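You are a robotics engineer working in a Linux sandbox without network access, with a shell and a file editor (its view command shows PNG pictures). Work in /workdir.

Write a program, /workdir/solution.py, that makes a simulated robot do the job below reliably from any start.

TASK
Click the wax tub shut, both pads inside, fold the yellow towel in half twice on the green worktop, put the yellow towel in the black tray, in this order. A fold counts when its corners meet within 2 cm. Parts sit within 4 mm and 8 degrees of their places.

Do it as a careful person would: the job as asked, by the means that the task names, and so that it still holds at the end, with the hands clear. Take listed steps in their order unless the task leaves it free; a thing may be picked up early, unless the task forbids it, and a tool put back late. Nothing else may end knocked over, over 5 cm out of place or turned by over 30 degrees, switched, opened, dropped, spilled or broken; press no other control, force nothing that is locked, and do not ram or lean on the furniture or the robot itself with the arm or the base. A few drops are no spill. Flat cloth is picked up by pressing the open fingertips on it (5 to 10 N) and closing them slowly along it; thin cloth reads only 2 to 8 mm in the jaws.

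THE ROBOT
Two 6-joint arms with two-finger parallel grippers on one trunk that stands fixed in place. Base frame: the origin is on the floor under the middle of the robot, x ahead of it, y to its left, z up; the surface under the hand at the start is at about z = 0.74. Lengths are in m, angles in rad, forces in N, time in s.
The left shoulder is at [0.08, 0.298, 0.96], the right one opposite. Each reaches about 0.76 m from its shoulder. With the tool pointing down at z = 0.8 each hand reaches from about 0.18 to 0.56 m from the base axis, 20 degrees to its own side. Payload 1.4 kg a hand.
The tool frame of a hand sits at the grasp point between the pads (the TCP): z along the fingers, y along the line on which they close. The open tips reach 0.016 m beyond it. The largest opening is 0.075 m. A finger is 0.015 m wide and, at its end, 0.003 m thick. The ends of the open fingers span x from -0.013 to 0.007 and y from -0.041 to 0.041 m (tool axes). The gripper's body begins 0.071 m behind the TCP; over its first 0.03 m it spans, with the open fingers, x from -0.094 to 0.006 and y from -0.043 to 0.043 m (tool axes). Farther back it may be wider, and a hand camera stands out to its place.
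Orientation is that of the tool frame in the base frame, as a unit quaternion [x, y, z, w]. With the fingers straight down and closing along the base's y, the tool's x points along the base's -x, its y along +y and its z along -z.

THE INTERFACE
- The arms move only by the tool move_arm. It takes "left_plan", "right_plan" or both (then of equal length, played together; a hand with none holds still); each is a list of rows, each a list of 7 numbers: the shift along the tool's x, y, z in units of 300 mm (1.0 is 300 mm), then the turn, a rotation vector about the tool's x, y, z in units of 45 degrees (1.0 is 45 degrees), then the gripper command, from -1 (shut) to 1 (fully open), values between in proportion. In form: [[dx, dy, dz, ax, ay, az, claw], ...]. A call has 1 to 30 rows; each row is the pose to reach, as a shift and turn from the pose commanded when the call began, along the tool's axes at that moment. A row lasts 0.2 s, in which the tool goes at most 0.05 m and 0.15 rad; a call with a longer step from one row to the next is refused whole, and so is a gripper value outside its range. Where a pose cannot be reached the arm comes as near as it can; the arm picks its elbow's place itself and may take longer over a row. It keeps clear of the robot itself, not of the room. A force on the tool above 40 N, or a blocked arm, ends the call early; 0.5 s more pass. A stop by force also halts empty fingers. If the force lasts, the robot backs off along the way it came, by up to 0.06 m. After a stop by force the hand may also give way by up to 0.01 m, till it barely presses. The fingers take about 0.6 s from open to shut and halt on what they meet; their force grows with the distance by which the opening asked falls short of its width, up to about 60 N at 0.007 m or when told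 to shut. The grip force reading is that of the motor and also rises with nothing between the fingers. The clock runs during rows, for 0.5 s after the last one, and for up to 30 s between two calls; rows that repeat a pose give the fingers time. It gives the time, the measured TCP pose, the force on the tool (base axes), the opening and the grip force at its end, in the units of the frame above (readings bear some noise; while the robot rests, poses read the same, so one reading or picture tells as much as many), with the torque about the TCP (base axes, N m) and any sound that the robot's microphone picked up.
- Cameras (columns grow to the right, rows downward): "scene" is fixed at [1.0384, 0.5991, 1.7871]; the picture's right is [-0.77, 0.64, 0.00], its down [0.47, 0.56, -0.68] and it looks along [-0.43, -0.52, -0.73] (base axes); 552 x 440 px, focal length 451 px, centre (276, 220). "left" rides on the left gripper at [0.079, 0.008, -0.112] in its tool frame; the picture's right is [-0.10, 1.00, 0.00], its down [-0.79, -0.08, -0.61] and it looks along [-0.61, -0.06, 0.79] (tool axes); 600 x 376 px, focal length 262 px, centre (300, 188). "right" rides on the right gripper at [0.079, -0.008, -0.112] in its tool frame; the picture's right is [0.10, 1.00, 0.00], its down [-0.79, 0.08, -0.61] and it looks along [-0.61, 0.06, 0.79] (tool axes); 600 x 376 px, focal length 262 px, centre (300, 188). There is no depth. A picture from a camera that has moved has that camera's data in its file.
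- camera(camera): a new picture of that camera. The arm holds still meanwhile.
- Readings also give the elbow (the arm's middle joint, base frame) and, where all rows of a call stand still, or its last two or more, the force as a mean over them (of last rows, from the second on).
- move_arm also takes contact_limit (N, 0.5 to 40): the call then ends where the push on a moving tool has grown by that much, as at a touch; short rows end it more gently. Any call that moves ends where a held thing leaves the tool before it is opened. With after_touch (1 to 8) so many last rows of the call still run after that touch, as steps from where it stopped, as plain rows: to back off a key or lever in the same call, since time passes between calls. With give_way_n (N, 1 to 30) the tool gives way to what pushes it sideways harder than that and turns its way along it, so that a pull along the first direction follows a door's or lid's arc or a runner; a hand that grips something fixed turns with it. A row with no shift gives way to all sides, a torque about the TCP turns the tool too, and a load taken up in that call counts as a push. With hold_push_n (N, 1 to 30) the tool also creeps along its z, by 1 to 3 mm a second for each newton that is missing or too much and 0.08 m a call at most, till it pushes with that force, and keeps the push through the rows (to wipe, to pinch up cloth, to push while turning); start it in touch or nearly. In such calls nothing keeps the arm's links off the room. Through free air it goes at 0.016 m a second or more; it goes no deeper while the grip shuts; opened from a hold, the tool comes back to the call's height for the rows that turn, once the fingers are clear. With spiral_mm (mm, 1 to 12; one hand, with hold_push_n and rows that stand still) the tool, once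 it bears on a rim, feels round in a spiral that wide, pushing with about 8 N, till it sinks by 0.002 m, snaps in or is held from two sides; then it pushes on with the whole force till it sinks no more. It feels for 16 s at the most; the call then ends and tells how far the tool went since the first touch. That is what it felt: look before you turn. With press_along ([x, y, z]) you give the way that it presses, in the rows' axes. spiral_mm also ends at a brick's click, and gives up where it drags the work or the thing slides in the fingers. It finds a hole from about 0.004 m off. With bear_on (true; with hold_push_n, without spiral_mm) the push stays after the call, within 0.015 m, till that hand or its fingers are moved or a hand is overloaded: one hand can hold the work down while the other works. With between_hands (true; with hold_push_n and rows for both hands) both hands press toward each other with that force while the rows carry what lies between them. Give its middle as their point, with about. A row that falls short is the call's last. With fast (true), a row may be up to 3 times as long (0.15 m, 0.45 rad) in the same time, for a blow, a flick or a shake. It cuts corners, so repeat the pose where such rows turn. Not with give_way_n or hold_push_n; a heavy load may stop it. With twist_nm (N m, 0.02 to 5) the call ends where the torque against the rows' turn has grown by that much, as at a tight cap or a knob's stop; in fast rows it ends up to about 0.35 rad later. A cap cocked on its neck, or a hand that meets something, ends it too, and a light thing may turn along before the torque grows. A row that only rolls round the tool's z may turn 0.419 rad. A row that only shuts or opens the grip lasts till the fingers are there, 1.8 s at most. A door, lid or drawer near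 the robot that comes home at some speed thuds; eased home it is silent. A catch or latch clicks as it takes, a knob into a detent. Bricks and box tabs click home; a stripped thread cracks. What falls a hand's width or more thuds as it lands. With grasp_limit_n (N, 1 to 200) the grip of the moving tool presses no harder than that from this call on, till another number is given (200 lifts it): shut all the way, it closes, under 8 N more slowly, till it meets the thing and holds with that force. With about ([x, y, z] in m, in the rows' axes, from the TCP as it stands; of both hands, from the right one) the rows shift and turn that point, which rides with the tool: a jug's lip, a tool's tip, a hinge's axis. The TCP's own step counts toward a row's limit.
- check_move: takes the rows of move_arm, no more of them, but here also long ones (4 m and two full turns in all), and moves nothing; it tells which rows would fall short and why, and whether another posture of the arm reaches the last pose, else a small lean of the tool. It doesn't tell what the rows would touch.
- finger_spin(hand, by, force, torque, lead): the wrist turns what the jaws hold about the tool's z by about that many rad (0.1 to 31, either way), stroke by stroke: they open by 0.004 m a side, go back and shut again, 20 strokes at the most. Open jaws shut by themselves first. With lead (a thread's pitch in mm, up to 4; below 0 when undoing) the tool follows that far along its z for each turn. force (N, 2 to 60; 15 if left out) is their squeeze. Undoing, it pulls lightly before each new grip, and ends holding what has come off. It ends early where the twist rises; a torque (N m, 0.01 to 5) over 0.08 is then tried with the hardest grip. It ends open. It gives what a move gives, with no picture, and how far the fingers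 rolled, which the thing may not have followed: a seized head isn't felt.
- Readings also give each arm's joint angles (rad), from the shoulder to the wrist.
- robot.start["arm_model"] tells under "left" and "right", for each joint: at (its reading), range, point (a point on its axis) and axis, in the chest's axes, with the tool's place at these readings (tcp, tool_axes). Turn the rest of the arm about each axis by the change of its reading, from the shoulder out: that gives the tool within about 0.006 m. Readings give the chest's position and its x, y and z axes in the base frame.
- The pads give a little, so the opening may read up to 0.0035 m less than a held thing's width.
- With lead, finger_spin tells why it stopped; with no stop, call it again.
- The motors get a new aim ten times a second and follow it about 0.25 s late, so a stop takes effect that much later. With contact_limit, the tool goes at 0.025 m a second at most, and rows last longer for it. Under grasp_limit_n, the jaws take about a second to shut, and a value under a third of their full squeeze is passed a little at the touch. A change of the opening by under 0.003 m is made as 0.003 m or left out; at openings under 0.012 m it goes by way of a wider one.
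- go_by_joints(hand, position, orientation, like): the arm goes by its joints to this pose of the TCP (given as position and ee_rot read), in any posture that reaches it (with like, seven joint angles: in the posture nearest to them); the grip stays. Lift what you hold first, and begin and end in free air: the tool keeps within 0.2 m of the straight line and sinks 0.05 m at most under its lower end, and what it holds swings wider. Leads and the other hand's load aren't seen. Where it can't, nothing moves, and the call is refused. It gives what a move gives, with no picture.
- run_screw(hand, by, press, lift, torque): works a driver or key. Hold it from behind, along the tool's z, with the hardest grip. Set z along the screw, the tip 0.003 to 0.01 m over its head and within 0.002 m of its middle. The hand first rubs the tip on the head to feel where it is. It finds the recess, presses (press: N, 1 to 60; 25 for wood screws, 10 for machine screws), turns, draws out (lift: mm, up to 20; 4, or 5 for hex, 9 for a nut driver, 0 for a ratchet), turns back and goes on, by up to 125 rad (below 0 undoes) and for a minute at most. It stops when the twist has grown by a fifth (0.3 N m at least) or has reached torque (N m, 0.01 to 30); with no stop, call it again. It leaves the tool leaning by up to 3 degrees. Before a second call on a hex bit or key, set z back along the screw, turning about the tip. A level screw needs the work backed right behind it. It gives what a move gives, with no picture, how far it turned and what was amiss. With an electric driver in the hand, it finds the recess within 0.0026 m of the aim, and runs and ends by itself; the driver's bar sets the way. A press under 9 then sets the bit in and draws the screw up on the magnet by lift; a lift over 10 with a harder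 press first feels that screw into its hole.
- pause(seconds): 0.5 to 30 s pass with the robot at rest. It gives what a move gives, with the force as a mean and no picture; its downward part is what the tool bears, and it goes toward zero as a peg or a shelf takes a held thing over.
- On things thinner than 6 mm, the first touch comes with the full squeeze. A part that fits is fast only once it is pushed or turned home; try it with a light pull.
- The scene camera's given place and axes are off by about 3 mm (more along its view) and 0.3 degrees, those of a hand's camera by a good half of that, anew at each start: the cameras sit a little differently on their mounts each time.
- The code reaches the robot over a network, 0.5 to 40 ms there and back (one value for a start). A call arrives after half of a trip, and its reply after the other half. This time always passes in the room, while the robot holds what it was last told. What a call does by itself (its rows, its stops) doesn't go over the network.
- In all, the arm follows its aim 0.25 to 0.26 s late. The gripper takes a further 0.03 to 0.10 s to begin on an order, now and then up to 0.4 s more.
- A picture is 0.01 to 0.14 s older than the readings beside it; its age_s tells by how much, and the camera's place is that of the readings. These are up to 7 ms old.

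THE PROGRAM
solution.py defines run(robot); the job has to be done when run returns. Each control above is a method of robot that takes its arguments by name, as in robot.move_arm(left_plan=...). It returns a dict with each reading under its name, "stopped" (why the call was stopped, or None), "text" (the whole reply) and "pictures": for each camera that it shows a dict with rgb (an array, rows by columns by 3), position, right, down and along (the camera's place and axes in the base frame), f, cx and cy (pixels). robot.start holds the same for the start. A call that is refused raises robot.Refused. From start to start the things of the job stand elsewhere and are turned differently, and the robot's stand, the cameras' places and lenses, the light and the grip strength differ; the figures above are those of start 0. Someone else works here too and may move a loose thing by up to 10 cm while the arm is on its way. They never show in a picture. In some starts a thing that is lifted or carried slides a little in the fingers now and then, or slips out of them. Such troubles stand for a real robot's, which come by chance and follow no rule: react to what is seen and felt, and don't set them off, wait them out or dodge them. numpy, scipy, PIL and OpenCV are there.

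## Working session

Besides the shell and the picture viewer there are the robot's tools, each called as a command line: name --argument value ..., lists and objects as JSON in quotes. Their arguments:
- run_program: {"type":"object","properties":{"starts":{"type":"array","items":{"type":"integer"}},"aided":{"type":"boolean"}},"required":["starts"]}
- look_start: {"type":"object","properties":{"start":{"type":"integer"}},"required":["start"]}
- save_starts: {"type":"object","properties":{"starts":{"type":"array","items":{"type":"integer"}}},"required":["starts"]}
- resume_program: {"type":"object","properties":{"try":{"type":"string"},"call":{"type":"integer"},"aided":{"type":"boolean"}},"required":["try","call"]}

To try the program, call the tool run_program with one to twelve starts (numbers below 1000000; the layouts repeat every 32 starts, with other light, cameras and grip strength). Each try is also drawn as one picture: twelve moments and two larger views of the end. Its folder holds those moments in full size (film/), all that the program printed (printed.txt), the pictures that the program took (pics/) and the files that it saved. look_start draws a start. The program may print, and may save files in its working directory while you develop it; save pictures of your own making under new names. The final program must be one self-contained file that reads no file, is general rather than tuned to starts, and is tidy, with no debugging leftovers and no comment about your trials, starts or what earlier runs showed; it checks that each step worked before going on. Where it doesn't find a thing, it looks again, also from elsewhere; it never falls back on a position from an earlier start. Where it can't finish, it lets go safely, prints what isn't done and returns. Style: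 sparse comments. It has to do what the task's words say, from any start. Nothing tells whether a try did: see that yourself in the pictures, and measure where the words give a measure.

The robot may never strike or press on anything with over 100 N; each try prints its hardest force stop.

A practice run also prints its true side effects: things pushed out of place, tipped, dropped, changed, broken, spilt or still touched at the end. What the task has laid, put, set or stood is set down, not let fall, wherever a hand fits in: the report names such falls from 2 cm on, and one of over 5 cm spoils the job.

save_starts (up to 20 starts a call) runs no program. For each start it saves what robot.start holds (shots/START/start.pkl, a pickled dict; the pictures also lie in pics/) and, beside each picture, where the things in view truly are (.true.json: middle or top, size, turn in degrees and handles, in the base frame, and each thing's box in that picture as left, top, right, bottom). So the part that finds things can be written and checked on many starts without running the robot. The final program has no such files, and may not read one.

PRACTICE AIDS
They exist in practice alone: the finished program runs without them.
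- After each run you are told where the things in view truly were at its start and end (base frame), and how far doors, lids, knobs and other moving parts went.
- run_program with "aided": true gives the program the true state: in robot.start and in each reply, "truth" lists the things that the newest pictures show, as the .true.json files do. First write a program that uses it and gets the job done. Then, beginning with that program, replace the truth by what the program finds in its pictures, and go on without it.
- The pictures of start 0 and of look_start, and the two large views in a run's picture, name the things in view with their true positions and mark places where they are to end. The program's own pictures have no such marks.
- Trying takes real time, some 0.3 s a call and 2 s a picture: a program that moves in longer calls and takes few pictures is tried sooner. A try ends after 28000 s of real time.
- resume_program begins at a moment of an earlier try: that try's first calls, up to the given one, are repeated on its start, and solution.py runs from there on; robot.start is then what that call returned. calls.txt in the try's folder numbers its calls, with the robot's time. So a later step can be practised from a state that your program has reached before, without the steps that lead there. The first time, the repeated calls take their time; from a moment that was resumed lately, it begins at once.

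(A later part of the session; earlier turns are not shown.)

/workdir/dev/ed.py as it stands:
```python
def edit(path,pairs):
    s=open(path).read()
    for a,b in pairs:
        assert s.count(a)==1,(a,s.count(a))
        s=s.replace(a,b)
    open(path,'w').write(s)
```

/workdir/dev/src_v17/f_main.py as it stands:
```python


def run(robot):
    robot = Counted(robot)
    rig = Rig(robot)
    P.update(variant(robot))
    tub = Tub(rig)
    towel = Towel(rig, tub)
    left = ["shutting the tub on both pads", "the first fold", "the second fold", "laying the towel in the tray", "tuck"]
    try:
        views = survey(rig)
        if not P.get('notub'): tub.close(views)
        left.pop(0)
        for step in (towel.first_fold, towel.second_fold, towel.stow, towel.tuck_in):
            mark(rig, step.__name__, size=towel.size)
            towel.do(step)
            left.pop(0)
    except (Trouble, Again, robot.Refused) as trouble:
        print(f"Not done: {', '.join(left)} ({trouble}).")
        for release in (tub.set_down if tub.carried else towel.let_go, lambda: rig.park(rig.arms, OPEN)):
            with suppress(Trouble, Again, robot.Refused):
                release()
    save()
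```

```bash
cd /workdir; diff dev/src_v17/d_towel.py src/d_towel.py; wc -l src/*.py; cat dev/variants.txt; cat mk.sh
```

```text
201c201
<                 hold.radius -= np.clip(0.6 * miss, -0.015, 0.015)
---
>                 hold.radius -= np.clip(0.8 * (miss - 0.006 * np.sign(miss)), -0.015, 0.015)
288c288,291
<         hold.tilt, hold.target, hold.radius, hold.flat = 0.0, target, 0.1485, 0.1
---
>         # The farther inside the edge the jaws have met, the more cloth reaches beyond them.
>         beyond = np.clip((hold.grip - hold.edge) @ left, 0.019, 0.033)
>         debug('beyond', mm(beyond))
>         hold.tilt, hold.target, hold.radius, hold.flat = 0.0, target, 0.175 - beyond, 0.1
296c299
<         back += 0.004 if far is None else (corner - far) @ ahead
---
>         back += 0.005 if far is None else 0.001 + (corner - far) @ ahead
299c302
<         self.lay([hold], 2, 0.014)
---
>         self.lay([hold], 2, 0.016)
  348 src/a_core.py
  418 src/b_vision.py
  393 src/c_tub.py
  370 src/d_towel.py
   27 src/e_survey.py
   87 src/f_even.py
   35 src/f_lid.py
   23 src/f_main.py
   33 src/f_near.py
   11 src/f_room.py
   26 src/f_room2.py
   13 src/f_second.py
    8 src/f_skew.py
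   10 src/f_stow.py
   34 src/f_stroke.py
   15 src/f_tub.py
   26 src/f_wedge.py
   21 src/f_wedge2.py
   20 src/g_final.py
 1918 total
{0: {'trials': [{'a': 0.025, 'w': 0.04, 'o': 0.007, 'f': 5, 's': 0.012, 'shift': 0.006, 'views': (0.05,)}, {'a': 0.03, 'w': 0.06, 'o': 0.007, 'f': 7, 's': 0.018, 'shift': 0.009, 'views': (0.05,)}, {'a': 0.04, 'b': 0.025, 'w': 0.034, 'f': 7, 'lift': 0.03, 'pull': 0.008, 'yaw': -1.57, 'views': (0.05,)}]}, 1: {'trials': [{'a': 0.03, 'w': 0.06, 'o': 0.007, 'f': 7, 's': 0.018, 'shift': 0.009, 'views': (0.05,)}, {'a': 0.025, 'w': 0.04, 'o': 0.007, 'f': 5, 's': 0.012, 'shift': 0, 'views': (0.05,)}, {'a': 0.03, 'w': 0.07, 'o': 0.022, 'f': 5, 's': 0.03, 'shift': 0, 'tilt': 0.15, 'views': (0.05,)}]}, 2: {'trials': [{'a': 0.025, 'w': 0.04, 'o': 0.007, 'f': 5, 's': 0.012, 'shift': 0, 'views': (0.05,)}, {'a': 0.025, 'w': 0.034, 'o': 0.007, 'f': 8, 's': 0.018, 'shift': 0, 'views': (0.05,)}, {'a': 0.04, 'b': 0.025, 'w': 0.034, 'f': 7, 'lift': 0.03, 'pull': 0.008, 'yaw': -1.57, 'views': (0.05,)}]}, 3: {'trials': [{'a': 0.025, 'w': 0.034, 'o': 0.007, 'f': 8, 's': 0.018, 'shift': 0, 'views': (0.05,)}, {'a': 0.025, 'w': 0.04, 'o': 0.007, 'f': 5, 's': 0.012, 'shift': 0.006, 'views': (0.05,)}, {'a': 0.03, 'w': 0.07, 'o': 0.022, 'f': 5, 's': 0.03, 'shift': 0, 'tilt': 0.15, 'views': (0.05,)}]}, 4: {'trials': [{'a': 0.04, 'b': 0.025, 'w': 0.034, 'f': 7, 'lift': 0.03, 'pull': 0.008, 'yaw': -1.57, 'views': (0.05,)}, {'a': 0.03, 'w': 0.06, 'o': 0.007, 'f': 7, 's': 0.018, 'shift': 0.009, 'views': (0.05,)}, {'a': 0.025, 'w': 0.034, 'o': 0.007, 'f': 8, 's': 0.018, 'shift': 0, 'views': (0.05,)}]}, 5: {'trials': [{'a': 0.03, 'w': 0.07, 'o': 0.022, 'f': 5, 's': 0.03, 'shift': 0, 'tilt': 0.15, 'views': (0.05,)}, {'a': 0.04, 'b': 0.025, 'w': 0.034, 'f': 7, 'lift': 0.03,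 'pull': 0.008, 'yaw': -1.57, 'views': (0.05,)}, {'a': 0.025, 'w': 0.04, 'o': 0.007, 'f': 5, 's': 0.012, 'shift': 0.006, 'views': (0.05,)}]}, 6: {'trials': [{'a': 0.025, 'w': 0.04, 'o': 0.007, 'f': 5, 's': 0.012, 'shift': 0.006, 'views': (0.05,)}, {'a': 0.03, 'w': 0.06, 'o': 0.007, 'f': 7, 's': 0.018, 'shift': 0.009, 'views': (0.05,)}, {'a': 0.04, 'b': 0.025, 'w': 0.034, 'f': 7, 'lift': 0.03, 'pull': 0.008, 'yaw': -1.57, 'views': (0.05,)}]}, 7: {'trials': [{'a': 0.03, 'w': 0.06, 'o': 0.007, 'f': 7, 's': 0.018, 'shift': 0.009, 'views': (0.05,)}, {'a': 0.025, 'w': 0.04, 'o': 0.007, 'f': 5, 's': 0.012, 'shift': 0, 'views': (0.05,)}, {'a': 0.03, 'w': 0.07, 'o': 0.022, 'f': 5, 's': 0.03, 'shift': 0, 'tilt': 0.15, 'views': (0.05,)}]}, 8: {'trials': [{'a': 0.025, 'w': 0.04, 'o': 0.007, 'f': 5, 's': 0.012, 'shift': 0, 'views': (0.05,)}, {'a': 0.025, 'w': 0.034, 'o': 0.007, 'f': 8, 's': 0.018, 'shift': 0, 'views': (0.05,)}, {'a': 0.04, 'b': 0.025, 'w': 0.034, 'f': 7, 'lift': 0.03, 'pull': 0.008, 'yaw': -1.57, 'views': (0.05,)}]}, 9: {'trials': [{'a': 0.025, 'w': 0.034, 'o': 0.007, 'f': 8, 's': 0.018, 'shift': 0, 'views': (0.05,)}, {'a': 0.025, 'w': 0.04, 'o': 0.007, 'f': 5, 's': 0.012, 'shift': 0.006, 'views': (0.05,)}, {'a': 0.03, 'w': 0.07, 'o': 0.022, 'f': 5, 's': 0.03, 'shift': 0, 'tilt': 0.15, 'views': (0.05,)}]}, 10: {'trials': [{'a': 0.04, 'b': 0.025, 'w': 0.034, 'f': 7, 'lift': 0.03, 'pull': 0.008, 'yaw': -1.57, 'views': (0.05,)}, {'a': 0.03, 'w': 0.06, 'o': 0.007, 'f': 7, 's': 0.018, 'shift': 0.009, 'views': (0.05,)}, {'a': 0.025, 'w': 0.034, 'o': 0.007, 'f': 8, 's': 0.018, 'shift': 0, 'views': (0.05,)}]}, 11: {'trials': [{'a': 0.03, 'w': 0.07, 'o': 0.022, 'f': 5, 's': 0.03, 'shift': 0, 'tilt': 0.15, 'views': (0.05,)}, {'a': 0.04, 'b': 0.025, 'w': 0.034, 'f': 7, 'lift':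 0.03, 'pull': 0.008, 'yaw': -1.57, 'views': (0.05,)}, {'a': 0.025, 'w': 0.04, 'o': 0.007, 'f': 5, 's': 0.012, 'shift': 0.006, 'views': (0.05,)}]}, 12: {'trials': [{'a': 0.025, 'w': 0.04, 'o': 0.007, 'f': 5, 's': 0.012, 'shift': 0.006, 'views': (0.05,)}, {'a': 0.03, 'w': 0.06, 'o': 0.007, 'f': 7, 's': 0.018, 'shift': 0.009, 'views': (0.05,)}, {'a': 0.04, 'b': 0.025, 'w': 0.034, 'f': 7, 'lift': 0.03, 'pull': 0.008, 'yaw': -1.57, 'views': (0.05,)}]}, 13: {'trials': [{'a': 0.03, 'w': 0.06, 'o': 0.007, 'f': 7, 's': 0.018, 'shift': 0.009, 'views': (0.05,)}, {'a': 0.025, 'w': 0.04, 'o': 0.007, 'f': 5, 's': 0.012, 'shift': 0, 'views': (0.05,)}, {'a': 0.03, 'w': 0.07, 'o': 0.022, 'f': 5, 's': 0.03, 'shift': 0, 'tilt': 0.15, 'views': (0.05,)}]}, 14: {'trials': [{'a': 0.025, 'w': 0.04, 'o': 0.007, 'f': 5, 's': 0.012, 'shift': 0, 'views': (0.05,)}, {'a': 0.025, 'w': 0.034, 'o': 0.007, 'f': 8, 's': 0.018, 'shift': 0, 'views': (0.05,)}, {'a': 0.04, 'b': 0.025, 'w': 0.034, 'f': 7, 'lift': 0.03, 'pull': 0.008, 'yaw': -1.57, 'views': (0.05,)}]}, 15: {'trials': [{'a': 0.025, 'w': 0.034, 'o': 0.007, 'f': 8, 's': 0.018, 'shift': 0, 'views': (0.05,)}, {'a': 0.025, 'w': 0.04, 'o': 0.007, 'f': 5, 's': 0.012, 'shift': 0.006, 'views': (0.05,)}, {'a': 0.03, 'w': 0.07, 'o': 0.022, 'f': 5, 's': 0.03, 'shift': 0, 'tilt': 0.15, 'views': (0.05,)}]}, 16: {'trials': [{'a': 0.04, 'b': 0.025, 'w': 0.034, 'f': 7, 'lift': 0.03, 'pull': 0.008, 'yaw': -1.57, 'views': (0.05,)}, {'a': 0.03, 'w': 0.06, 'o': 0.007, 'f': 7, 's': 0.018, 'shift': 0.009, 'views': (0.05,)}, {'a': 0.025, 'w': 0.034, 'o': 0.007, 'f': 8, 's': 0.018, 'shift': 0, 'views': (0.05,)}]}, 17: {'trials': [{'a': 0.03, 'w': 0.07, 'o': 0.022, 'f': 5, 's': 0.03, 'shift': 0, 'tilt': 0.15, 'views': (0.05,)}, {'a': 0.04, 'b': 0.025, 'w': 0.034, 'f': 7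, 'lift': 0.03, 'pull': 0.008, 'yaw': -1.57, 'views': (0.05,)}, {'a': 0.025, 'w': 0.04, 'o': 0.007, 'f': 5, 's': 0.012, 'shift': 0.006, 'views': (0.05,)}]}, 18: {'trials': [{'a': 0.025, 'w': 0.04, 'o': 0.007, 'f': 5, 's': 0.012, 'shift': 0.006, 'views': (0.05,)}, {'a': 0.03, 'w': 0.06, 'o': 0.007, 'f': 7, 's': 0.018, 'shift': 0.009, 'views': (0.05,)}, {'a': 0.04, 'b': 0.025, 'w': 0.034, 'f': 7, 'lift': 0.03, 'pull': 0.008, 'yaw': -1.57, 'views': (0.05,)}]}, 19: {'trials': [{'a': 0.03, 'w': 0.06, 'o': 0.007, 'f': 7, 's': 0.018, 'shift': 0.009, 'views': (0.05,)}, {'a': 0.025, 'w': 0.04, 'o': 0.007, 'f': 5, 's': 0.012, 'shift': 0, 'views': (0.05,)}, {'a': 0.03, 'w': 0.07, 'o': 0.022, 'f': 5, 's': 0.03, 'shift': 0, 'tilt': 0.15, 'views': (0.05,)}]}, 20: {'trials': [{'a': 0.025, 'w': 0.04, 'o': 0.007, 'f': 5, 's': 0.012, 'shift': 0, 'views': (0.05,)}, {'a': 0.025, 'w': 0.034, 'o': 0.007, 'f': 8, 's': 0.018, 'shift': 0, 'views': (0.05,)}, {'a': 0.04, 'b': 0.025, 'w': 0.034, 'f': 7, 'lift': 0.03, 'pull': 0.008, 'yaw': -1.57, 'views': (0.05,)}]}, 21: {'trials': [{'a': 0.025, 'w': 0.034, 'o': 0.007, 'f': 8, 's': 0.018, 'shift': 0, 'views': (0.05,)}, {'a': 0.025, 'w': 0.04, 'o': 0.007, 'f': 5, 's': 0.012, 'shift': 0.006, 'views': (0.05,)}, {'a': 0.03, 'w': 0.07, 'o': 0.022, 'f': 5, 's': 0.03, 'shift': 0, 'tilt': 0.15, 'views': (0.05,)}]}, 22: {'trials': [{'a': 0.04, 'b': 0.025, 'w': 0.034, 'f': 7, 'lift': 0.03, 'pull': 0.008, 'yaw': -1.57, 'views': (0.05,)}, {'a': 0.03, 'w': 0.06, 'o': 0.007, 'f': 7, 's': 0.018, 'shift': 0.009, 'views': (0.05,)}, {'a': 0.025, 'w': 0.034, 'o': 0.007, 'f': 8, 's': 0.018, 'shift': 0, 'views': (0.05,)}]}, 23: {'trials': [{'a': 0.03, 'w': 0.07, 'o': 0.022, 'f': 5, 's': 0.03, 'shift': 0, 'tilt': 0.15, 'views': (0.05,)}, {'a': 0.04, 'b': 0.025, 'w': 0.034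, 'f': 7, 'lift': 0.03, 'pull': 0.008, 'yaw': -1.57, 'views': (0.05,)}, {'a': 0.025, 'w': 0.04, 'o': 0.007, 'f': 5, 's': 0.012, 'shift': 0.006, 'views': (0.05,)}]}, 24: {'trials': [{'a': 0.025, 'w': 0.04, 'o': 0.007, 'f': 5, 's': 0.012, 'shift': 0.006, 'views': (0.05,)}, {'a': 0.03, 'w': 0.06, 'o': 0.007, 'f': 7, 's': 0.018, 'shift': 0.009, 'views': (0.05,)}, {'a': 0.04, 'b': 0.025, 'w': 0.034, 'f': 7, 'lift': 0.03, 'pull': 0.008, 'yaw': -1.57, 'views': (0.05,)}]}, 25: {'trials': [{'a': 0.03, 'w': 0.06, 'o': 0.007, 'f': 7, 's': 0.018, 'shift': 0.009, 'views': (0.05,)}, {'a': 0.025, 'w': 0.04, 'o': 0.007, 'f': 5, 's': 0.012, 'shift': 0, 'views': (0.05,)}, {'a': 0.03, 'w': 0.07, 'o': 0.022, 'f': 5, 's': 0.03, 'shift': 0, 'tilt': 0.15, 'views': (0.05,)}]}, 26: {'trials': [{'a': 0.025, 'w': 0.04, 'o': 0.007, 'f': 5, 's': 0.012, 'shift': 0, 'views': (0.05,)}, {'a': 0.025, 'w': 0.034, 'o': 0.007, 'f': 8, 's': 0.018, 'shift': 0, 'views': (0.05,)}, {'a': 0.04, 'b': 0.025, 'w': 0.034, 'f': 7, 'lift': 0.03, 'pull': 0.008, 'yaw': -1.57, 'views': (0.05,)}]}, 27: {'trials': [{'a': 0.025, 'w': 0.034, 'o': 0.007, 'f': 8, 's': 0.018, 'shift': 0, 'views': (0.05,)}, {'a': 0.025, 'w': 0.04, 'o': 0.007, 'f': 5, 's': 0.012, 'shift': 0.006, 'views': (0.05,)}, {'a': 0.03, 'w': 0.07, 'o': 0.022, 'f': 5, 's': 0.03, 'shift': 0, 'tilt': 0.15, 'views': (0.05,)}]}, 28: {'trials': [{'a': 0.04, 'b': 0.025, 'w': 0.034, 'f': 7, 'lift': 0.03, 'pull': 0.008, 'yaw': -1.57, 'views': (0.05,)}, {'a': 0.03, 'w': 0.06, 'o': 0.007, 'f': 7, 's': 0.018, 'shift': 0.009, 'views': (0.05,)}, {'a': 0.025, 'w': 0.034, 'o': 0.007, 'f': 8, 's': 0.018, 'shift': 0, 'views': (0.05,)}]}, 29: {'trials': [{'a': 0.03, 'w': 0.07, 'o': 0.022, 'f': 5, 's': 0.03, 'shift': 0, 'tilt': 0.15, 'views': (0.05,)}, {'a': 0.04, 'b': 0.025, 'w':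 0.034, 'f': 7, 'lift': 0.03, 'pull': 0.008, 'yaw': -1.57, 'views': (0.05,)}, {'a': 0.025, 'w': 0.04, 'o': 0.007, 'f': 5, 's': 0.012, 'shift': 0.006, 'views': (0.05,)}]}, 30: {'trials': [{'a': 0.025, 'w': 0.04, 'o': 0.007, 'f': 5, 's': 0.012, 'shift': 0.006, 'views': (0.05,)}, {'a': 0.03, 'w': 0.06, 'o': 0.007, 'f': 7, 's': 0.018, 'shift': 0.009, 'views': (0.05,)}, {'a': 0.04, 'b': 0.025, 'w': 0.034, 'f': 7, 'lift': 0.03, 'pull': 0.008, 'yaw': -1.57, 'views': (0.05,)}]}, 31: {'trials': [{'a': 0.03, 'w': 0.06, 'o': 0.007, 'f': 7, 's': 0.018, 'shift': 0.009, 'views': (0.05,)}, {'a': 0.025, 'w': 0.04, 'o': 0.007, 'f': 5, 's': 0.012, 'shift': 0, 'views': (0.05,)}, {'a': 0.03, 'w': 0.07, 'o': 0.022, 'f': 5, 's': 0.03, 'shift': 0, 'tilt': 0.15, 'views': (0.05,)}]}}#!/bin/sh
cd /workdir; cat src/a_core.py src/b_vision.py dev/dbg.py "$@" > solution.py; python3 -m py_compile solution.py; date
```

```bash
cd /workdir; cat src/d_towel.py
```

```text
class Hold:
    """A hand's hold on an edge of the cloth; inward leads from that edge across the cloth."""

    def __init__(self, arm, edge, inward, yaw, bite, tilt=0.0):
        self.arm, self.edge, self.inward, self.yaw = arm, edge, inward, yaw
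        self.opening, self.tilt, self.pitch = bite + 0.006, tilt, 0.0
        self.grip, self.target, self.radius, self.flat = None, None, None, 0.0

    def facing(self, tilt):
        return rot(np.cross(way(self.yaw), UP) * self.pitch) @ facing(self.yaw, tilt, heading(self.inward))

    def pose(self, p):
        toward = heading(self.inward) if self.inward[0] > 0.7 else self.arm.bearing(p)
        return p, self.arm.leaning(p, self.facing(self.tilt), toward)

    def suit(self, places):
        """Leans the hand forward, for the whole of the hold, till it gets to these places at their tilts."""
        for self.pitch in np.radians(np.arange(0, 25, 4)):
            if all(self.arm.bend(p, self.facing(tilt)) > 0.8 for p, tilt in places):
                break

    def over(self, height):
        """The pose with the outer fingertip so high above the worktop, just outside the edge."""
        jaws = self.inward * np.cos(self.tilt) + UP * np.sin(self.tilt)
        return self.pose(at(self.edge - self.inward * 0.006, TABLE + height) + jaws * self.opening / 2)

    def arc(self, half, degrees):
        """A pose on the arc round the place where the fold is to lie; midway it is flatter, so the cloth stays slack."""
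        angle = np.radians(degrees)
        hinge = at(self.target - self.inward * half, TABLE)
        radius = self.radius * (1 - self.flat * max(np.sin(2 * angle) - 0.3, 0) / 0.7)
        return self.pose(hinge + radius * (self.inward * np.cos(angle) + UP * np.sin(angle)))


class Towel:
    """Both hands fold the near edge onto the far one; the right folds the strip and draws it into the tray."""

    def __init__(self, rig, tub):
        self.rig, self.tub = rig, tub
        self.size = None
        self.holds = []
        self.tries = 0

    def find(self, layers):
        """The towel's corners, if it lies flat in so many layers."""
        def corners_in(view):
            corners = towel_corners(view, TABLE + 0.004 * layers)
            if corners is None:
                return None
            sides = np.linalg.norm(corners - np.roll(corners, -1, 0), axis=1)
            size = sides[1:].mean() if layers == 1 else self.size
            expected = size / np.array([1 + (layers > 2), 1 + (layers > 1)] * 2)
            debug('find', mm(corners[:, :2]).tolist(), mm(sides - expected))
            tw(self.rig)
            if size > 0.2 and np.all(np.abs(sides - expected - 0.004 * layers) < 0.032 + 0.002 * layers):
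                self.size = size
                return corners

        return self.rig.seek(corners_in, "towel, flat and square,")

    def approach(self, holds, locate):
        """Comes down over the edges; locate(hold, view, slack) tells where a hand's edge really is."""
        rig, slack = self.rig, min(0.03 + 0.01 * self.tries, 0.07)
        for height in (0.08, 0.045, 0.045, 0.045):
            rig.move({h.arm: [h.over(height)] for h in holds}, opening=holds[0].opening)
            shifts = []
            for hold in holds:
                edge = locate(hold, rig.look(hold.arm), slack)
                debug('approach', hold.arm.name, mm(hold.edge), edge is not None and mm(edge))
                if edge is None or norm(edge[:2] - hold.edge[:2]) > slack:
                    raise Again("the towel isn't where it was seen")
                shifts.append(norm(edge[:2] - hold.edge[:2]))
                hold.edge = edge
            if height < 0.05 and max(shifts) < 0.009:
                return
        raise Again("the towel's edge can't be made out")

    def gather(self, holds, opening):
        """Works the jaws slowly over to an opening while the fingertips press on the cloth."""
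        rig, arms = self.rig, [hold.arm for hold in holds]
        for _ in range(4):
            rig.play({arm: [(rig.bearing_on(arm, -7 * UP), arm.opening)] * 2 for arm in arms})
            show(rig, 'pressed', arms)
            # The jaws take no step under 3 mm without opening first.
            steps = int(np.clip(min(abs(opening - arm.opening) for arm in arms) / 0.0033, 1, 16 if holds[0].tilt else 8))
            plans = {}
            for hold, arm in zip(holds, arms):
                # A tilted hand has to sink as it shuts, to keep its outer finger down.
                change = opening - arm.opening
                rise = np.linalg.pinv(arm.fk(arm.q)[2]) @ np.r_[UP * np.sin(hold.tilt) * change / 2, 0, 0, 0]
                plans[arm] = [(arm.sent + rise * t, arm.opening + change * t) for t in np.arange(1, steps + 1) / steps]
            if not rig.play(plans, grasp_limit_n=200) or any(abs(opening - arm.width) < 0.012 for arm in arms):
                break
            for arm in arms:
                arm.opening = arm.width

    def pinch(self, holds, layers):
        """Sets one finger on the cloth and the other on the worktop beside it, presses, shuts them slowly and lifts."""
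        rig, arms, height = self.rig, [hold.arm for hold in holds], 0.016 + 0.004 * layers
        rig.move({h.arm: [h.over(height)] for h in holds}, step=0.012)
        rig.settle({h.arm: h.over(height)[0] for h in holds}, across=0.0015, height=0.005)
        rig.move({h.arm: [h.over(-0.002)] for h in holds}, step=0.005)
        if any(arm.p[2] > TABLE + 0.025 for arm in arms):
            raise Again("a finger has landed on something")
        self.holds = holds
        for hold in holds:
            hold.grip = hold.arm.p
        self.gather(holds, 0.0)
        rig.grip(arms, 0.0, rows=1)
        show(rig, 'shut', arms)
        # Jaws that a stop has halted squeeze again only on a changed order.
        halted = [arm for arm in arms if arm.squeeze < 15]
        if halted:
            rig.play({arm: [(arm.motor, opening) for opening in (0.004, 0.0, 0.0)] for arm in halted})
            show(rig, 'resqueezed', arms)
        widths = LEAST_WIDTHS[layers]
        if any(arm.width < widths[min(self.tries, len(widths)) - 1] for arm in arms):
            # Opened the way they were shut, the fingers put the layers back as they lay.
            for arm in arms:
                arm.opening = max(arm.width, 0.012)
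            self.gather(holds, holds[0].opening)
            self.holds = []
            rig.move({h.arm: [h.pose(at(h.arm.p, TABLE + 0.1))] for h in holds})
            shots(rig, 'UNDONE', arms, False)
            raise Again("the jaws hold too few layers")
        self.carry({arm: [(at(arm.p, TABLE + 0.04), arm.R)] for arm in arms}, step=0.012)
        shots(rig, 'lift', arms, False)
        if any(arm.width < widths[-1] for arm in arms):
            raise Again("a layer has slipped")

    def carry(self, paths, step=0.02, hold=1):
        """Moves with the cloth in hand."""
        for _ in range(3):
            stop = self.rig.move(paths, step=step, hold=hold)
            if any(arm.width < 0.0012 for arm in paths):
                raise Again("the towel has slipped")
            if not stop:
                return
            paths = {arm: path[-1:] for arm, path in paths.items()}
        raise Again("the hand is held up")

    def let_go(self):
        """Lowers what the hands hold, opens them and lifts them clear."""
        rig, holds, self.holds = self.rig, self.holds, []
        if holds:
            rig.move({h.arm: [h.pose(at(h.arm.p, TABLE + 0.02))] for h in holds}, step=0.012, contact_limit=12)
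            rig.grip([h.arm for h in holds], holds[0].opening, rows=2)
            rig.move({h.arm: [h.pose(at(h.arm.p, TABLE + 0.1))] for h in holds})

    def corner(self, arm, guess, normals):
        """A corner that lies on the worktop and its edges' normals, as the scene camera or else the hand sees them."""
        for camera in (None, arm):
            found = find_corner(self.rig.look(camera).towel_border(guess[2]), guess, normals, 0.12, 0.05)
            debug('corner', 'hand' if camera else 'scene', arm.name, found and mm(found[0]))
            if found:
                return found
        raise Again("a far corner can't be seen")

    def far_edge(self, hold, layers, view, half=0.07):
        return rounded_edge(view, hold.target + way(hold.yaw) * 0.04, hold.inward, 0.0025 * layers, half, 0.02)

    def overhang(self, hold, layers):
        """How far the held edge would lie beyond the opposite one, reckoned from where the fold is; None if that is hidden."""
        probe = hold.target + way(hold.yaw) * 0.04 - hold.inward * self.size / 2
        for camera in (hold.arm, None):
            view, half = self.rig.look(camera), 0.07 if camera or layers > 1 else 0.15
            far = self.far_edge(hold, layers, view, half)
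            fold = rounded_edge(view, probe, -hold.inward, 0.01 * layers - 0.003, half, 0.04)
            if far is not None and fold is not None:
                debug('overhang', hold.arm.name, [round(1000 * (self.size - 2 * (far - fold) @ hold.inward)), 'h' if camera else 's'], 'radius', mm(hold.radius))
                return self.size - 2 * (far - fold) @ hold.inward
        return None

    def lay(self, holds, layers, aim):
        """Lays the held edge on the opposite one, and lays it anew while its overhang is clearly off the aim."""
        half, angles = self.size / 2, (42, 22, 7 + 2 * layers)
        self.carry({h.arm: [h.arc(half, angle) for angle in (90, 65, 42)] for h in holds})
        for hold in holds:
            far = self.far_edge(hold, layers, self.rig.look(hold.arm))
            debug('refine', hold.arm.name, layers, far is not None and mm((far - hold.target) @ hold.inward))
            tw(self.rig, 'refine')
            if far is not None:
                hold.target = hold.target + hold.inward * 0.7 * ((far - hold.target) @ hold.inward)
        for tries_left in range(2, -1, -1):
            self.carry({h.arm: [h.arc(half, angle) for angle in angles] for h in holds})
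            debug('miss', [mm(h.arm.p - h.arc(half, angles[-1])[0]).tolist() for h in holds])
            self.rig.settle({h.arm: h.arc(half, angles[-1])[0] for h in holds}, height=0.006, tries=3)
            debug('left', [mm(h.arm.p - h.arc(half, angles[-1])[0]).tolist() for h in holds])
            overs = [self.overhang(hold, layers) for hold in holds]
            show(self.rig, 'laid', [h.arm for h in holds])
            tw(self.rig, 'laid')
            misses = [0 if over is None or abs(over - aim) < 0.012 else over - aim for over in overs]
            if not tries_left or not any(misses):
                return
            # A fold rolls on when it is pulled, but goes back only when it is lifted.
            back = (25, 45, 75, 100, 65) if max(misses) > 0 else (25,)
            self.carry({h.arm: [h.arc(half, angle) for angle in back] for h in holds}, step=0.025, hold=0)
            for hold, miss in zip(holds, misses):
                hold.radius -= np.clip(0.8 * (miss - 0.006 * np.sign(miss)), -0.015, 0.015)

    def first_fold(self):
        rig, inset = self.rig, 0.015
        tray = rig.seek(find_tray, "tray")
        corners = self.find(1)
        scene, half = rig.look(), self.size / 2
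        ahead, left = towel_axes(corners)
        holds = [Hold(arm, corner - left * arm.side * inset, ahead, heading(-left * arm.side), 0.03)
                 for arm, corner in zip(rig.arms, corners)]

        def near_corner(hold, view, slack):
            side = left * hold.arm.side
            found = find_corner(view.towel_border(), hold.edge + side * inset, [-ahead, side], 0.1, slack)
            return found and found[0] - side * inset

        self.approach(holds, near_corner)
        self.pinch(holds, 1)
        # The far edge is drawn within reach, as far as leaves the fold on the worktop and room beside tray and tub.
        far = max(0.49, worktop_edge(scene) + 0.028 + half * (1 + abs(left[0])))
        middle, apart = (holds[0].edge + holds[1].edge) / 2, (holds[0].grip - holds[1].grip) @ left + 0.004
        miss = ((holds[0].grip + holds[1].grip) / 2 - middle) @ left
        middle = middle + ahead * (max(far - 0.25, 0.228 + half * abs(left[0])) - middle[0])
        shifts = [max(0.052 - beside(tray, middle + ahead * 0.17 - left * half), 0.0)]
        tubs = find_round(scene, "lid", TABLE + LID_SEAT) or self.tub.known("tub")
        shifts += [(foot - middle) @ left - half - 0.05 for foot in tubs]
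        debug('shifts', mm(shifts))
        middle = middle + left * np.clip(min(shifts), -0.02, 0.04)
        self.carry({h.arm: [h.pose(at(middle + left * h.arm.side * apart / 2, TABLE + 0.17))] for h in holds})
        for hold, flat in zip(holds, (0.12, 0.14)):
            hold.target, hold.radius, hold.flat = at(hold.arm.p + ahead * 0.25, CLOTH), 0.149, flat
        self.carry({h.arm: [h.arc(half, 90)] for h in holds})
        ends = [self.corner(h.arm, h.target + left * h.arm.side * inset, [ahead, left * h.arm.side])[0] for h in holds]
        tw(rig, 'far')
        left = unit(ends[0] - ends[1])
        # The top layer's right corner is to fall a little short: inside the second fold it gains on the outer one.
        middle = (ends[0] + ends[1]) / 2 + left * (0.005 + miss)
        for hold in holds:
            hold.target = middle + left * hold.arm.side * apart / 2
            hold.inward, hold.yaw = np.cross(left, UP), heading(-left * hold.arm.side)
        self.lay(holds, 1, 0.0)
        self.holds = []
        rig.grip(rig.arms, 0.035, rows=2)
        # The open fingers comb the rolled-up edge flat.
        rig.move({h.arm: [h.pose(at(h.arm.p + h.inward * 0.045, TABLE + 0.027))] for h in holds}, step=0.012)
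        rig.move({h.arm: [h.pose(at(h.arm.p - h.inward * 0.04, TABLE + 0.1))] for h in holds})
        shots(rig, 'FOLD1', None, False)

    def take_side(self, hold, back, layers, tray):
        """Takes hold of the right edge, so far back from its far corner."""
        rig, left, ahead = self.rig, hold.inward, way(hold.yaw)
        room = beside(tray, hold.edge)
        debug('room', mm(room))
        if room < 0.028:
            # Pressed beyond its middle, the towel is drawn along without rucking up.
            p, R = hold.pose(at(hold.edge + left * self.size * 1.2 / layers, TABLE + 0.0025 * layers))
            rig.slide(hold.arm, p, R, left * (0.062 - room), 0.05)
            raise Again("the towel lies too close to the tray")

        def locate(hold, view, slack):
            top = TABLE + 0.0055 * layers
            rim = edge_line(view.towel_border(top), at(hold.edge + ahead * back + left * 0.08, top), ahead)
            edge = edge_line(view.towel_border(TABLE + 0.003 * layers), hold.edge, -left, 0.05, slack)
            return edge and edge[0] + ahead * ((rim[0] - edge[0]) @ ahead - back if rim else 0)

        self.approach([hold], locate)
        self.pinch([hold], layers)

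    def second_fold(self):
        rig, arm, half = self.rig, self.rig.right, self.size / 2
        tray, back = rig.seek(find_tray, "tray"), half / 2 - 0.007
        corners = self.find(2)
        ahead, left = towel_axes(corners)
        hold = Hold(arm, corners[2] - ahead * back, left, heading(ahead), 0.042, 0.14)
        crease = rounded_edge(rig.look(), corners[1] + left * 0.05, -ahead, 0.007, 0.045, 0.025)
        # The left edge is drawn within reach, as far as leaves the fold clear of the tray.
        target = corners[3] - ahead * back - left * 0.02
        while norm((target - arm.base)[:2]) > 0.42 and beside(tray, target) > half + 0.075:
            target = target - left * 0.005
        top, lean = at(target - left * 0.255, TABLE + 0.16), -0.2
        hold.suit([(hold.edge, hold.tilt), (top, 0), (top + left * 0.09, 0), (target - left * 0.04 + UP * 0.02, lean)])
        debug('pitch', np.degrees(hold.pitch))
        self.take_side(hold, back, 2, tray)
        if crease is not None:
            # The two layers' edges needn't be flush; the crease tells where they end on average.
            back += np.clip(half - (hold.grip - crease) @ ahead - back, -0.012, 0.012) / 2
        debug('back', mm(back))
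        # The farther inside the edge the jaws have met, the more cloth reaches beyond them.
        beyond = np.clip((hold.grip - hold.edge) @ left, 0.019, 0.033)
        debug('beyond', mm(beyond))
        hold.tilt, hold.target, hold.radius, hold.flat = 0.0, target, 0.175 - beyond, 0.1
        rise = at(max(hold.edge, top, key=lambda p: p @ left), TABLE + 0.12)
        self.carry({arm: [hold.pose(rise), hold.pose(top), hold.arc(half, 100)]})
        corner, normals = self.corner(arm, at(target + ahead * back, TABLE + 0.008), [left, ahead])
        tw(rig, 'far')
        left = unit(left + normals[0])
        ahead = np.cross(left, UP)
        far = rounded_edge(rig.look(), corner - left * 0.05, ahead, 0.003, 0.045, 0.025)
        back += 0.005 if far is None else 0.001 + (corner - far) @ ahead
        debug('back', mm(back))
        hold.target, hold.inward, hold.yaw, hold.tilt = corner - ahead * back, left, heading(ahead), lean
        self.lay([hold], 2, 0.016)
        debug('lean', np.degrees(np.arcsin(arm.R[:, 2] @ hold.inward)))
        self.holds = []
        rig.grip([arm], 0.055, rows=2)
        rig.move({arm: [hold.pose(arm.p + left * 0.01 + UP * 0.03), hold.pose(at(arm.p - left * 0.02, TABLE + 0.12))]}, step=0.015)
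        shots(rig, 'FOLD2', [arm], True)

    def stow(self):
        """Takes the stack by its fold; the free edges trail over the tray's rim, so that none of them turns under."""
        rig, arm = self.rig, self.rig.right
        tray = rig.seek(find_tray, "tray")
        corners = self.find(4)
        ahead, left = towel_axes(corners)
        nearer, bite, tilt = STACK_GRIPS[(self.tries - 1) % len(STACK_GRIPS)]
        debug('PROBE', nearer, bite, tilt)
        hold = Hold(arm, (corners[1] + corners[2]) / 2 - ahead * nearer, left, heading(ahead), bite, tilt)

        def way_in(middle, turn):
            return [middle - way(turn) * 0.022 + way(turn + np.pi / 2) * across + UP * height for across, height in
                    ((0.125, 0.074), (0.05, 0.074), (-0.005, 0.07), (-0.028, 0.058), (-0.042, 0.035))]

        hold.suit([(p, hold.tilt) for p in [hold.edge] + way_in(*tray)])
        self.take_side(hold, self.size / 4 + nearer, 4, tray)
        self.carry({arm: [hold.pose(at(hold.edge + left * 0.01, TABLE + 0.062))]}, step=0.012)
        for part in (slice(0, 3), slice(3, 5)):
            tray = follow_tray(rig.look(), tray)
            hold.yaw, hold.inward = tray[1], way(tray[1] + np.pi / 2)
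            self.carry({arm: [hold.pose(p) for p in way_in(*tray)[part]]}, step=0.015)
            shots(rig, 'mid' if part.start else 'over', [arm], False)
        for _ in range(2):
            view = rig.look()
            tray = follow_tray(view, tray)
            trailing = towel_extent(view, tray)[1, 1]
            debug('trailing', mm(trailing))
            if not 0.112 < trailing < 0.2 or beside(tray, arm.p) < 0.05 - TRAY:
                break
            self.carry({arm: [hold.pose(arm.p - hold.inward * min(trailing - 0.1, 0.03))]}, step=0.012)
        self.holds = []
        rig.grip([arm], 0.04, rows=4)
        rig.move({arm: [hold.pose(at(arm.p, TABLE + 0.14))]}, step=0.015)
        shots(rig, 'STOWED', [arm], True)

    def tuck_in(self):
        """Checks that the towel lies inside the tray; if it lies against a wall, it is slid toward the middle."""
        rig, arm = self.rig, self.rig.right
        for tries_left in range(2, -1, -1):
            middle, turn = tray = rig.seek(find_tray, "tray")
            extent = towel_extent(rig.look(), tray)
            debug('stowed', mm(extent).tolist())
            tw(rig, 'TUCK')
            off = extent.mean(0)
            if np.abs(extent).max() < TRAY / 2 - 0.007 and (norm(off) < 0.025 or not tries_left):
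                return
            if not tries_left or not 0.005 < np.abs(off).max() < 0.075:
                raise Trouble("the towel doesn't lie inside the tray")
            shift = np.clip(-off, -0.045, 0.045) @ [way(turn), way(turn + np.pi / 2)]
            p = at(middle, TABLE + 0.018)
            rig.slide(arm, p, arm.leaning(p + shift, facing(turn), arm.bearing(p)), shift, 0.05)

    def do(self, step):
        why = ""
        for self.tries in range(1, 9):
            try:
                return step()
            except Again as again:
                why = str(again)
                debug('AGAIN', again)
                self.let_go()
        raise Trouble(why)
```

```bash
cd /workdir; exec 2>&1; python3 - <<'E'
exec(open('dev/ed.py').read())
edit('src/d_towel.py',[("beyond = np.clip((hold.grip - hold.edge) @ left, 0.019, 0.033)","beyond = np.clip((arm.p - hold.edge) @ left, 0.019, 0.033)")])
E
echo "{'all': dict(notub=1)}" > dev/variants.txt; ./mk.sh src/c_tub.py src/d_towel.py src/e_survey.py src/f_main.py; cat dev/t94.py | head -80; cat dev/t60.py
```

```text
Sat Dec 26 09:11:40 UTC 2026
import sys; sys.argv=[sys.argv[0],sys.argv[1]]
exec(open('/workdir/dev/t93.py').read().split("if __name__")[0])
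V['y0']=V['y']-(V['rad']-148.5)
new=np.array([int(n[:3])>=161 for n in names])
obs=['ov','ref','bite','pitch','w','w2','left','hz','turn','X','Y','lean','hx']
for m,nm in ((new,'new'),(~new,'old')):
    print(nm,m.sum(),V['y0'][m].std())
    for n in (1,2,3,4):
        for r in sorted(reg('y0',c,m) for c in itertools.combinations(obs,n))[:3]: print('  %.2f %s'%r)
    print('  %.2f %s'%reg('y0',['bite','ref','ov'],m)); print('  %.2f %s'%reg('ov',['bite','ref'],m)); print('  %.2f %s'%reg('cerr',['ref'],m)); print('  %.2f %s'%reg('y0',['bite','ref','cerr'],m)); print('  %.2f %s'%reg('bite',['ptrue','pitch','Y','w'],m))
import matplotlib; matplotlib.use('Agg'); import matplotlib.pyplot as plt
f,a=plt.subplots(2,2,figsize=(12,9))
for ax,k in zip(a.ravel(),('bite','ov','ref','cerr')): ax.scatter(V[k],V['y0'],c=new,cmap='bwr'); ax.set_xlabel(k); ax.grid()
plt.savefig('/tmp/z.png')
import sys,glob,re,numpy as np
np.set_printoptions(precision=2,suppress=True,linewidth=250)
rows=[]
for d in sorted(sum([glob.glob('/workdir/runs/%s_*'%a) for a in sys.argv[1].split(',')],[])):
    try: T=open(d+'/debug.txt').read()
    except: continue
    G=lambda tag:[np.array(eval(x),float) for x in re.findall(r'TOWEL %s (\[\[.*\]\])'%tag,T)]
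    if not (G('FOLD1') and G('FOLD2') and G('STOWED')): continue
    F1,F2,S=G('FOLD1')[-1],G('FOLD2')[-1],G('STOWED')[-1]
    l=F1[3,:2]-F1[2,:2]; l/=np.linalg.norm(l); M=np.array([[l[1],-l[0],0],[*l,0],[0,0,1]])
    f1=np.r_[M@(F1[0]-F1[3]),M@(F1[1]-F1[2])]
    rows.append(np.r_[f1,((F2[:3]-F2[3])@M.T).ravel(),(S[:3]-S[3]).ravel()])
R=np.array(rows)
H='Ax1 Ay1 Az1 Bx1 By1 Bz1 Ax2 Ay2 Az2 Bx2 By2 Bz2 Cx2 Cy2 Cz2 Ax Ay Az Bx By Bz Cx Cy Cz'.split()
V=dict(zip(H,R.T)); V['gy2']=V['By2']-V['Cy2']; V['gy']=V['By']-V['Cy']; V['gx2']=V['Bx2']-V['Cx2']; V['gx']=V['Bx']-V['Cx']
print(len(R)); print(' '.join('%s %.1f(%.1f)'%(k,v.mean(),v.std()) for k,v in V.items()))
def reg(y,xs):
    X=np.c_[np.array([V[x] for x in xs]).T,np.ones(len(R))]; c=np.linalg.lstsq(X,V[y],rcond=None)[0]
    print(y,'=',' '.join('%+.2f %s'%(a,b) for a,b in zip(c,xs+[''])),' res %.1f'%(V[y]-X@c).std())
reg('gy2',['By1']); reg('gy2',['By1','Cy2']); reg('gy',['By1']); reg('gy',['gy2']); reg('gy',['By1','Cy']); reg('gx',['Bx1']); reg('gx',['gx2']); reg('Cx',['Cx2','Bx1']); reg('Bx',['Cx2','Bx1'])
reg('Cy',['Cy2']); reg('Cz',['Cy']); reg('Cz2',['Cy2']); reg('Ay',['Ay1']); reg('Ay',['Ay1','By']); reg('By1',['Ay1'])
```

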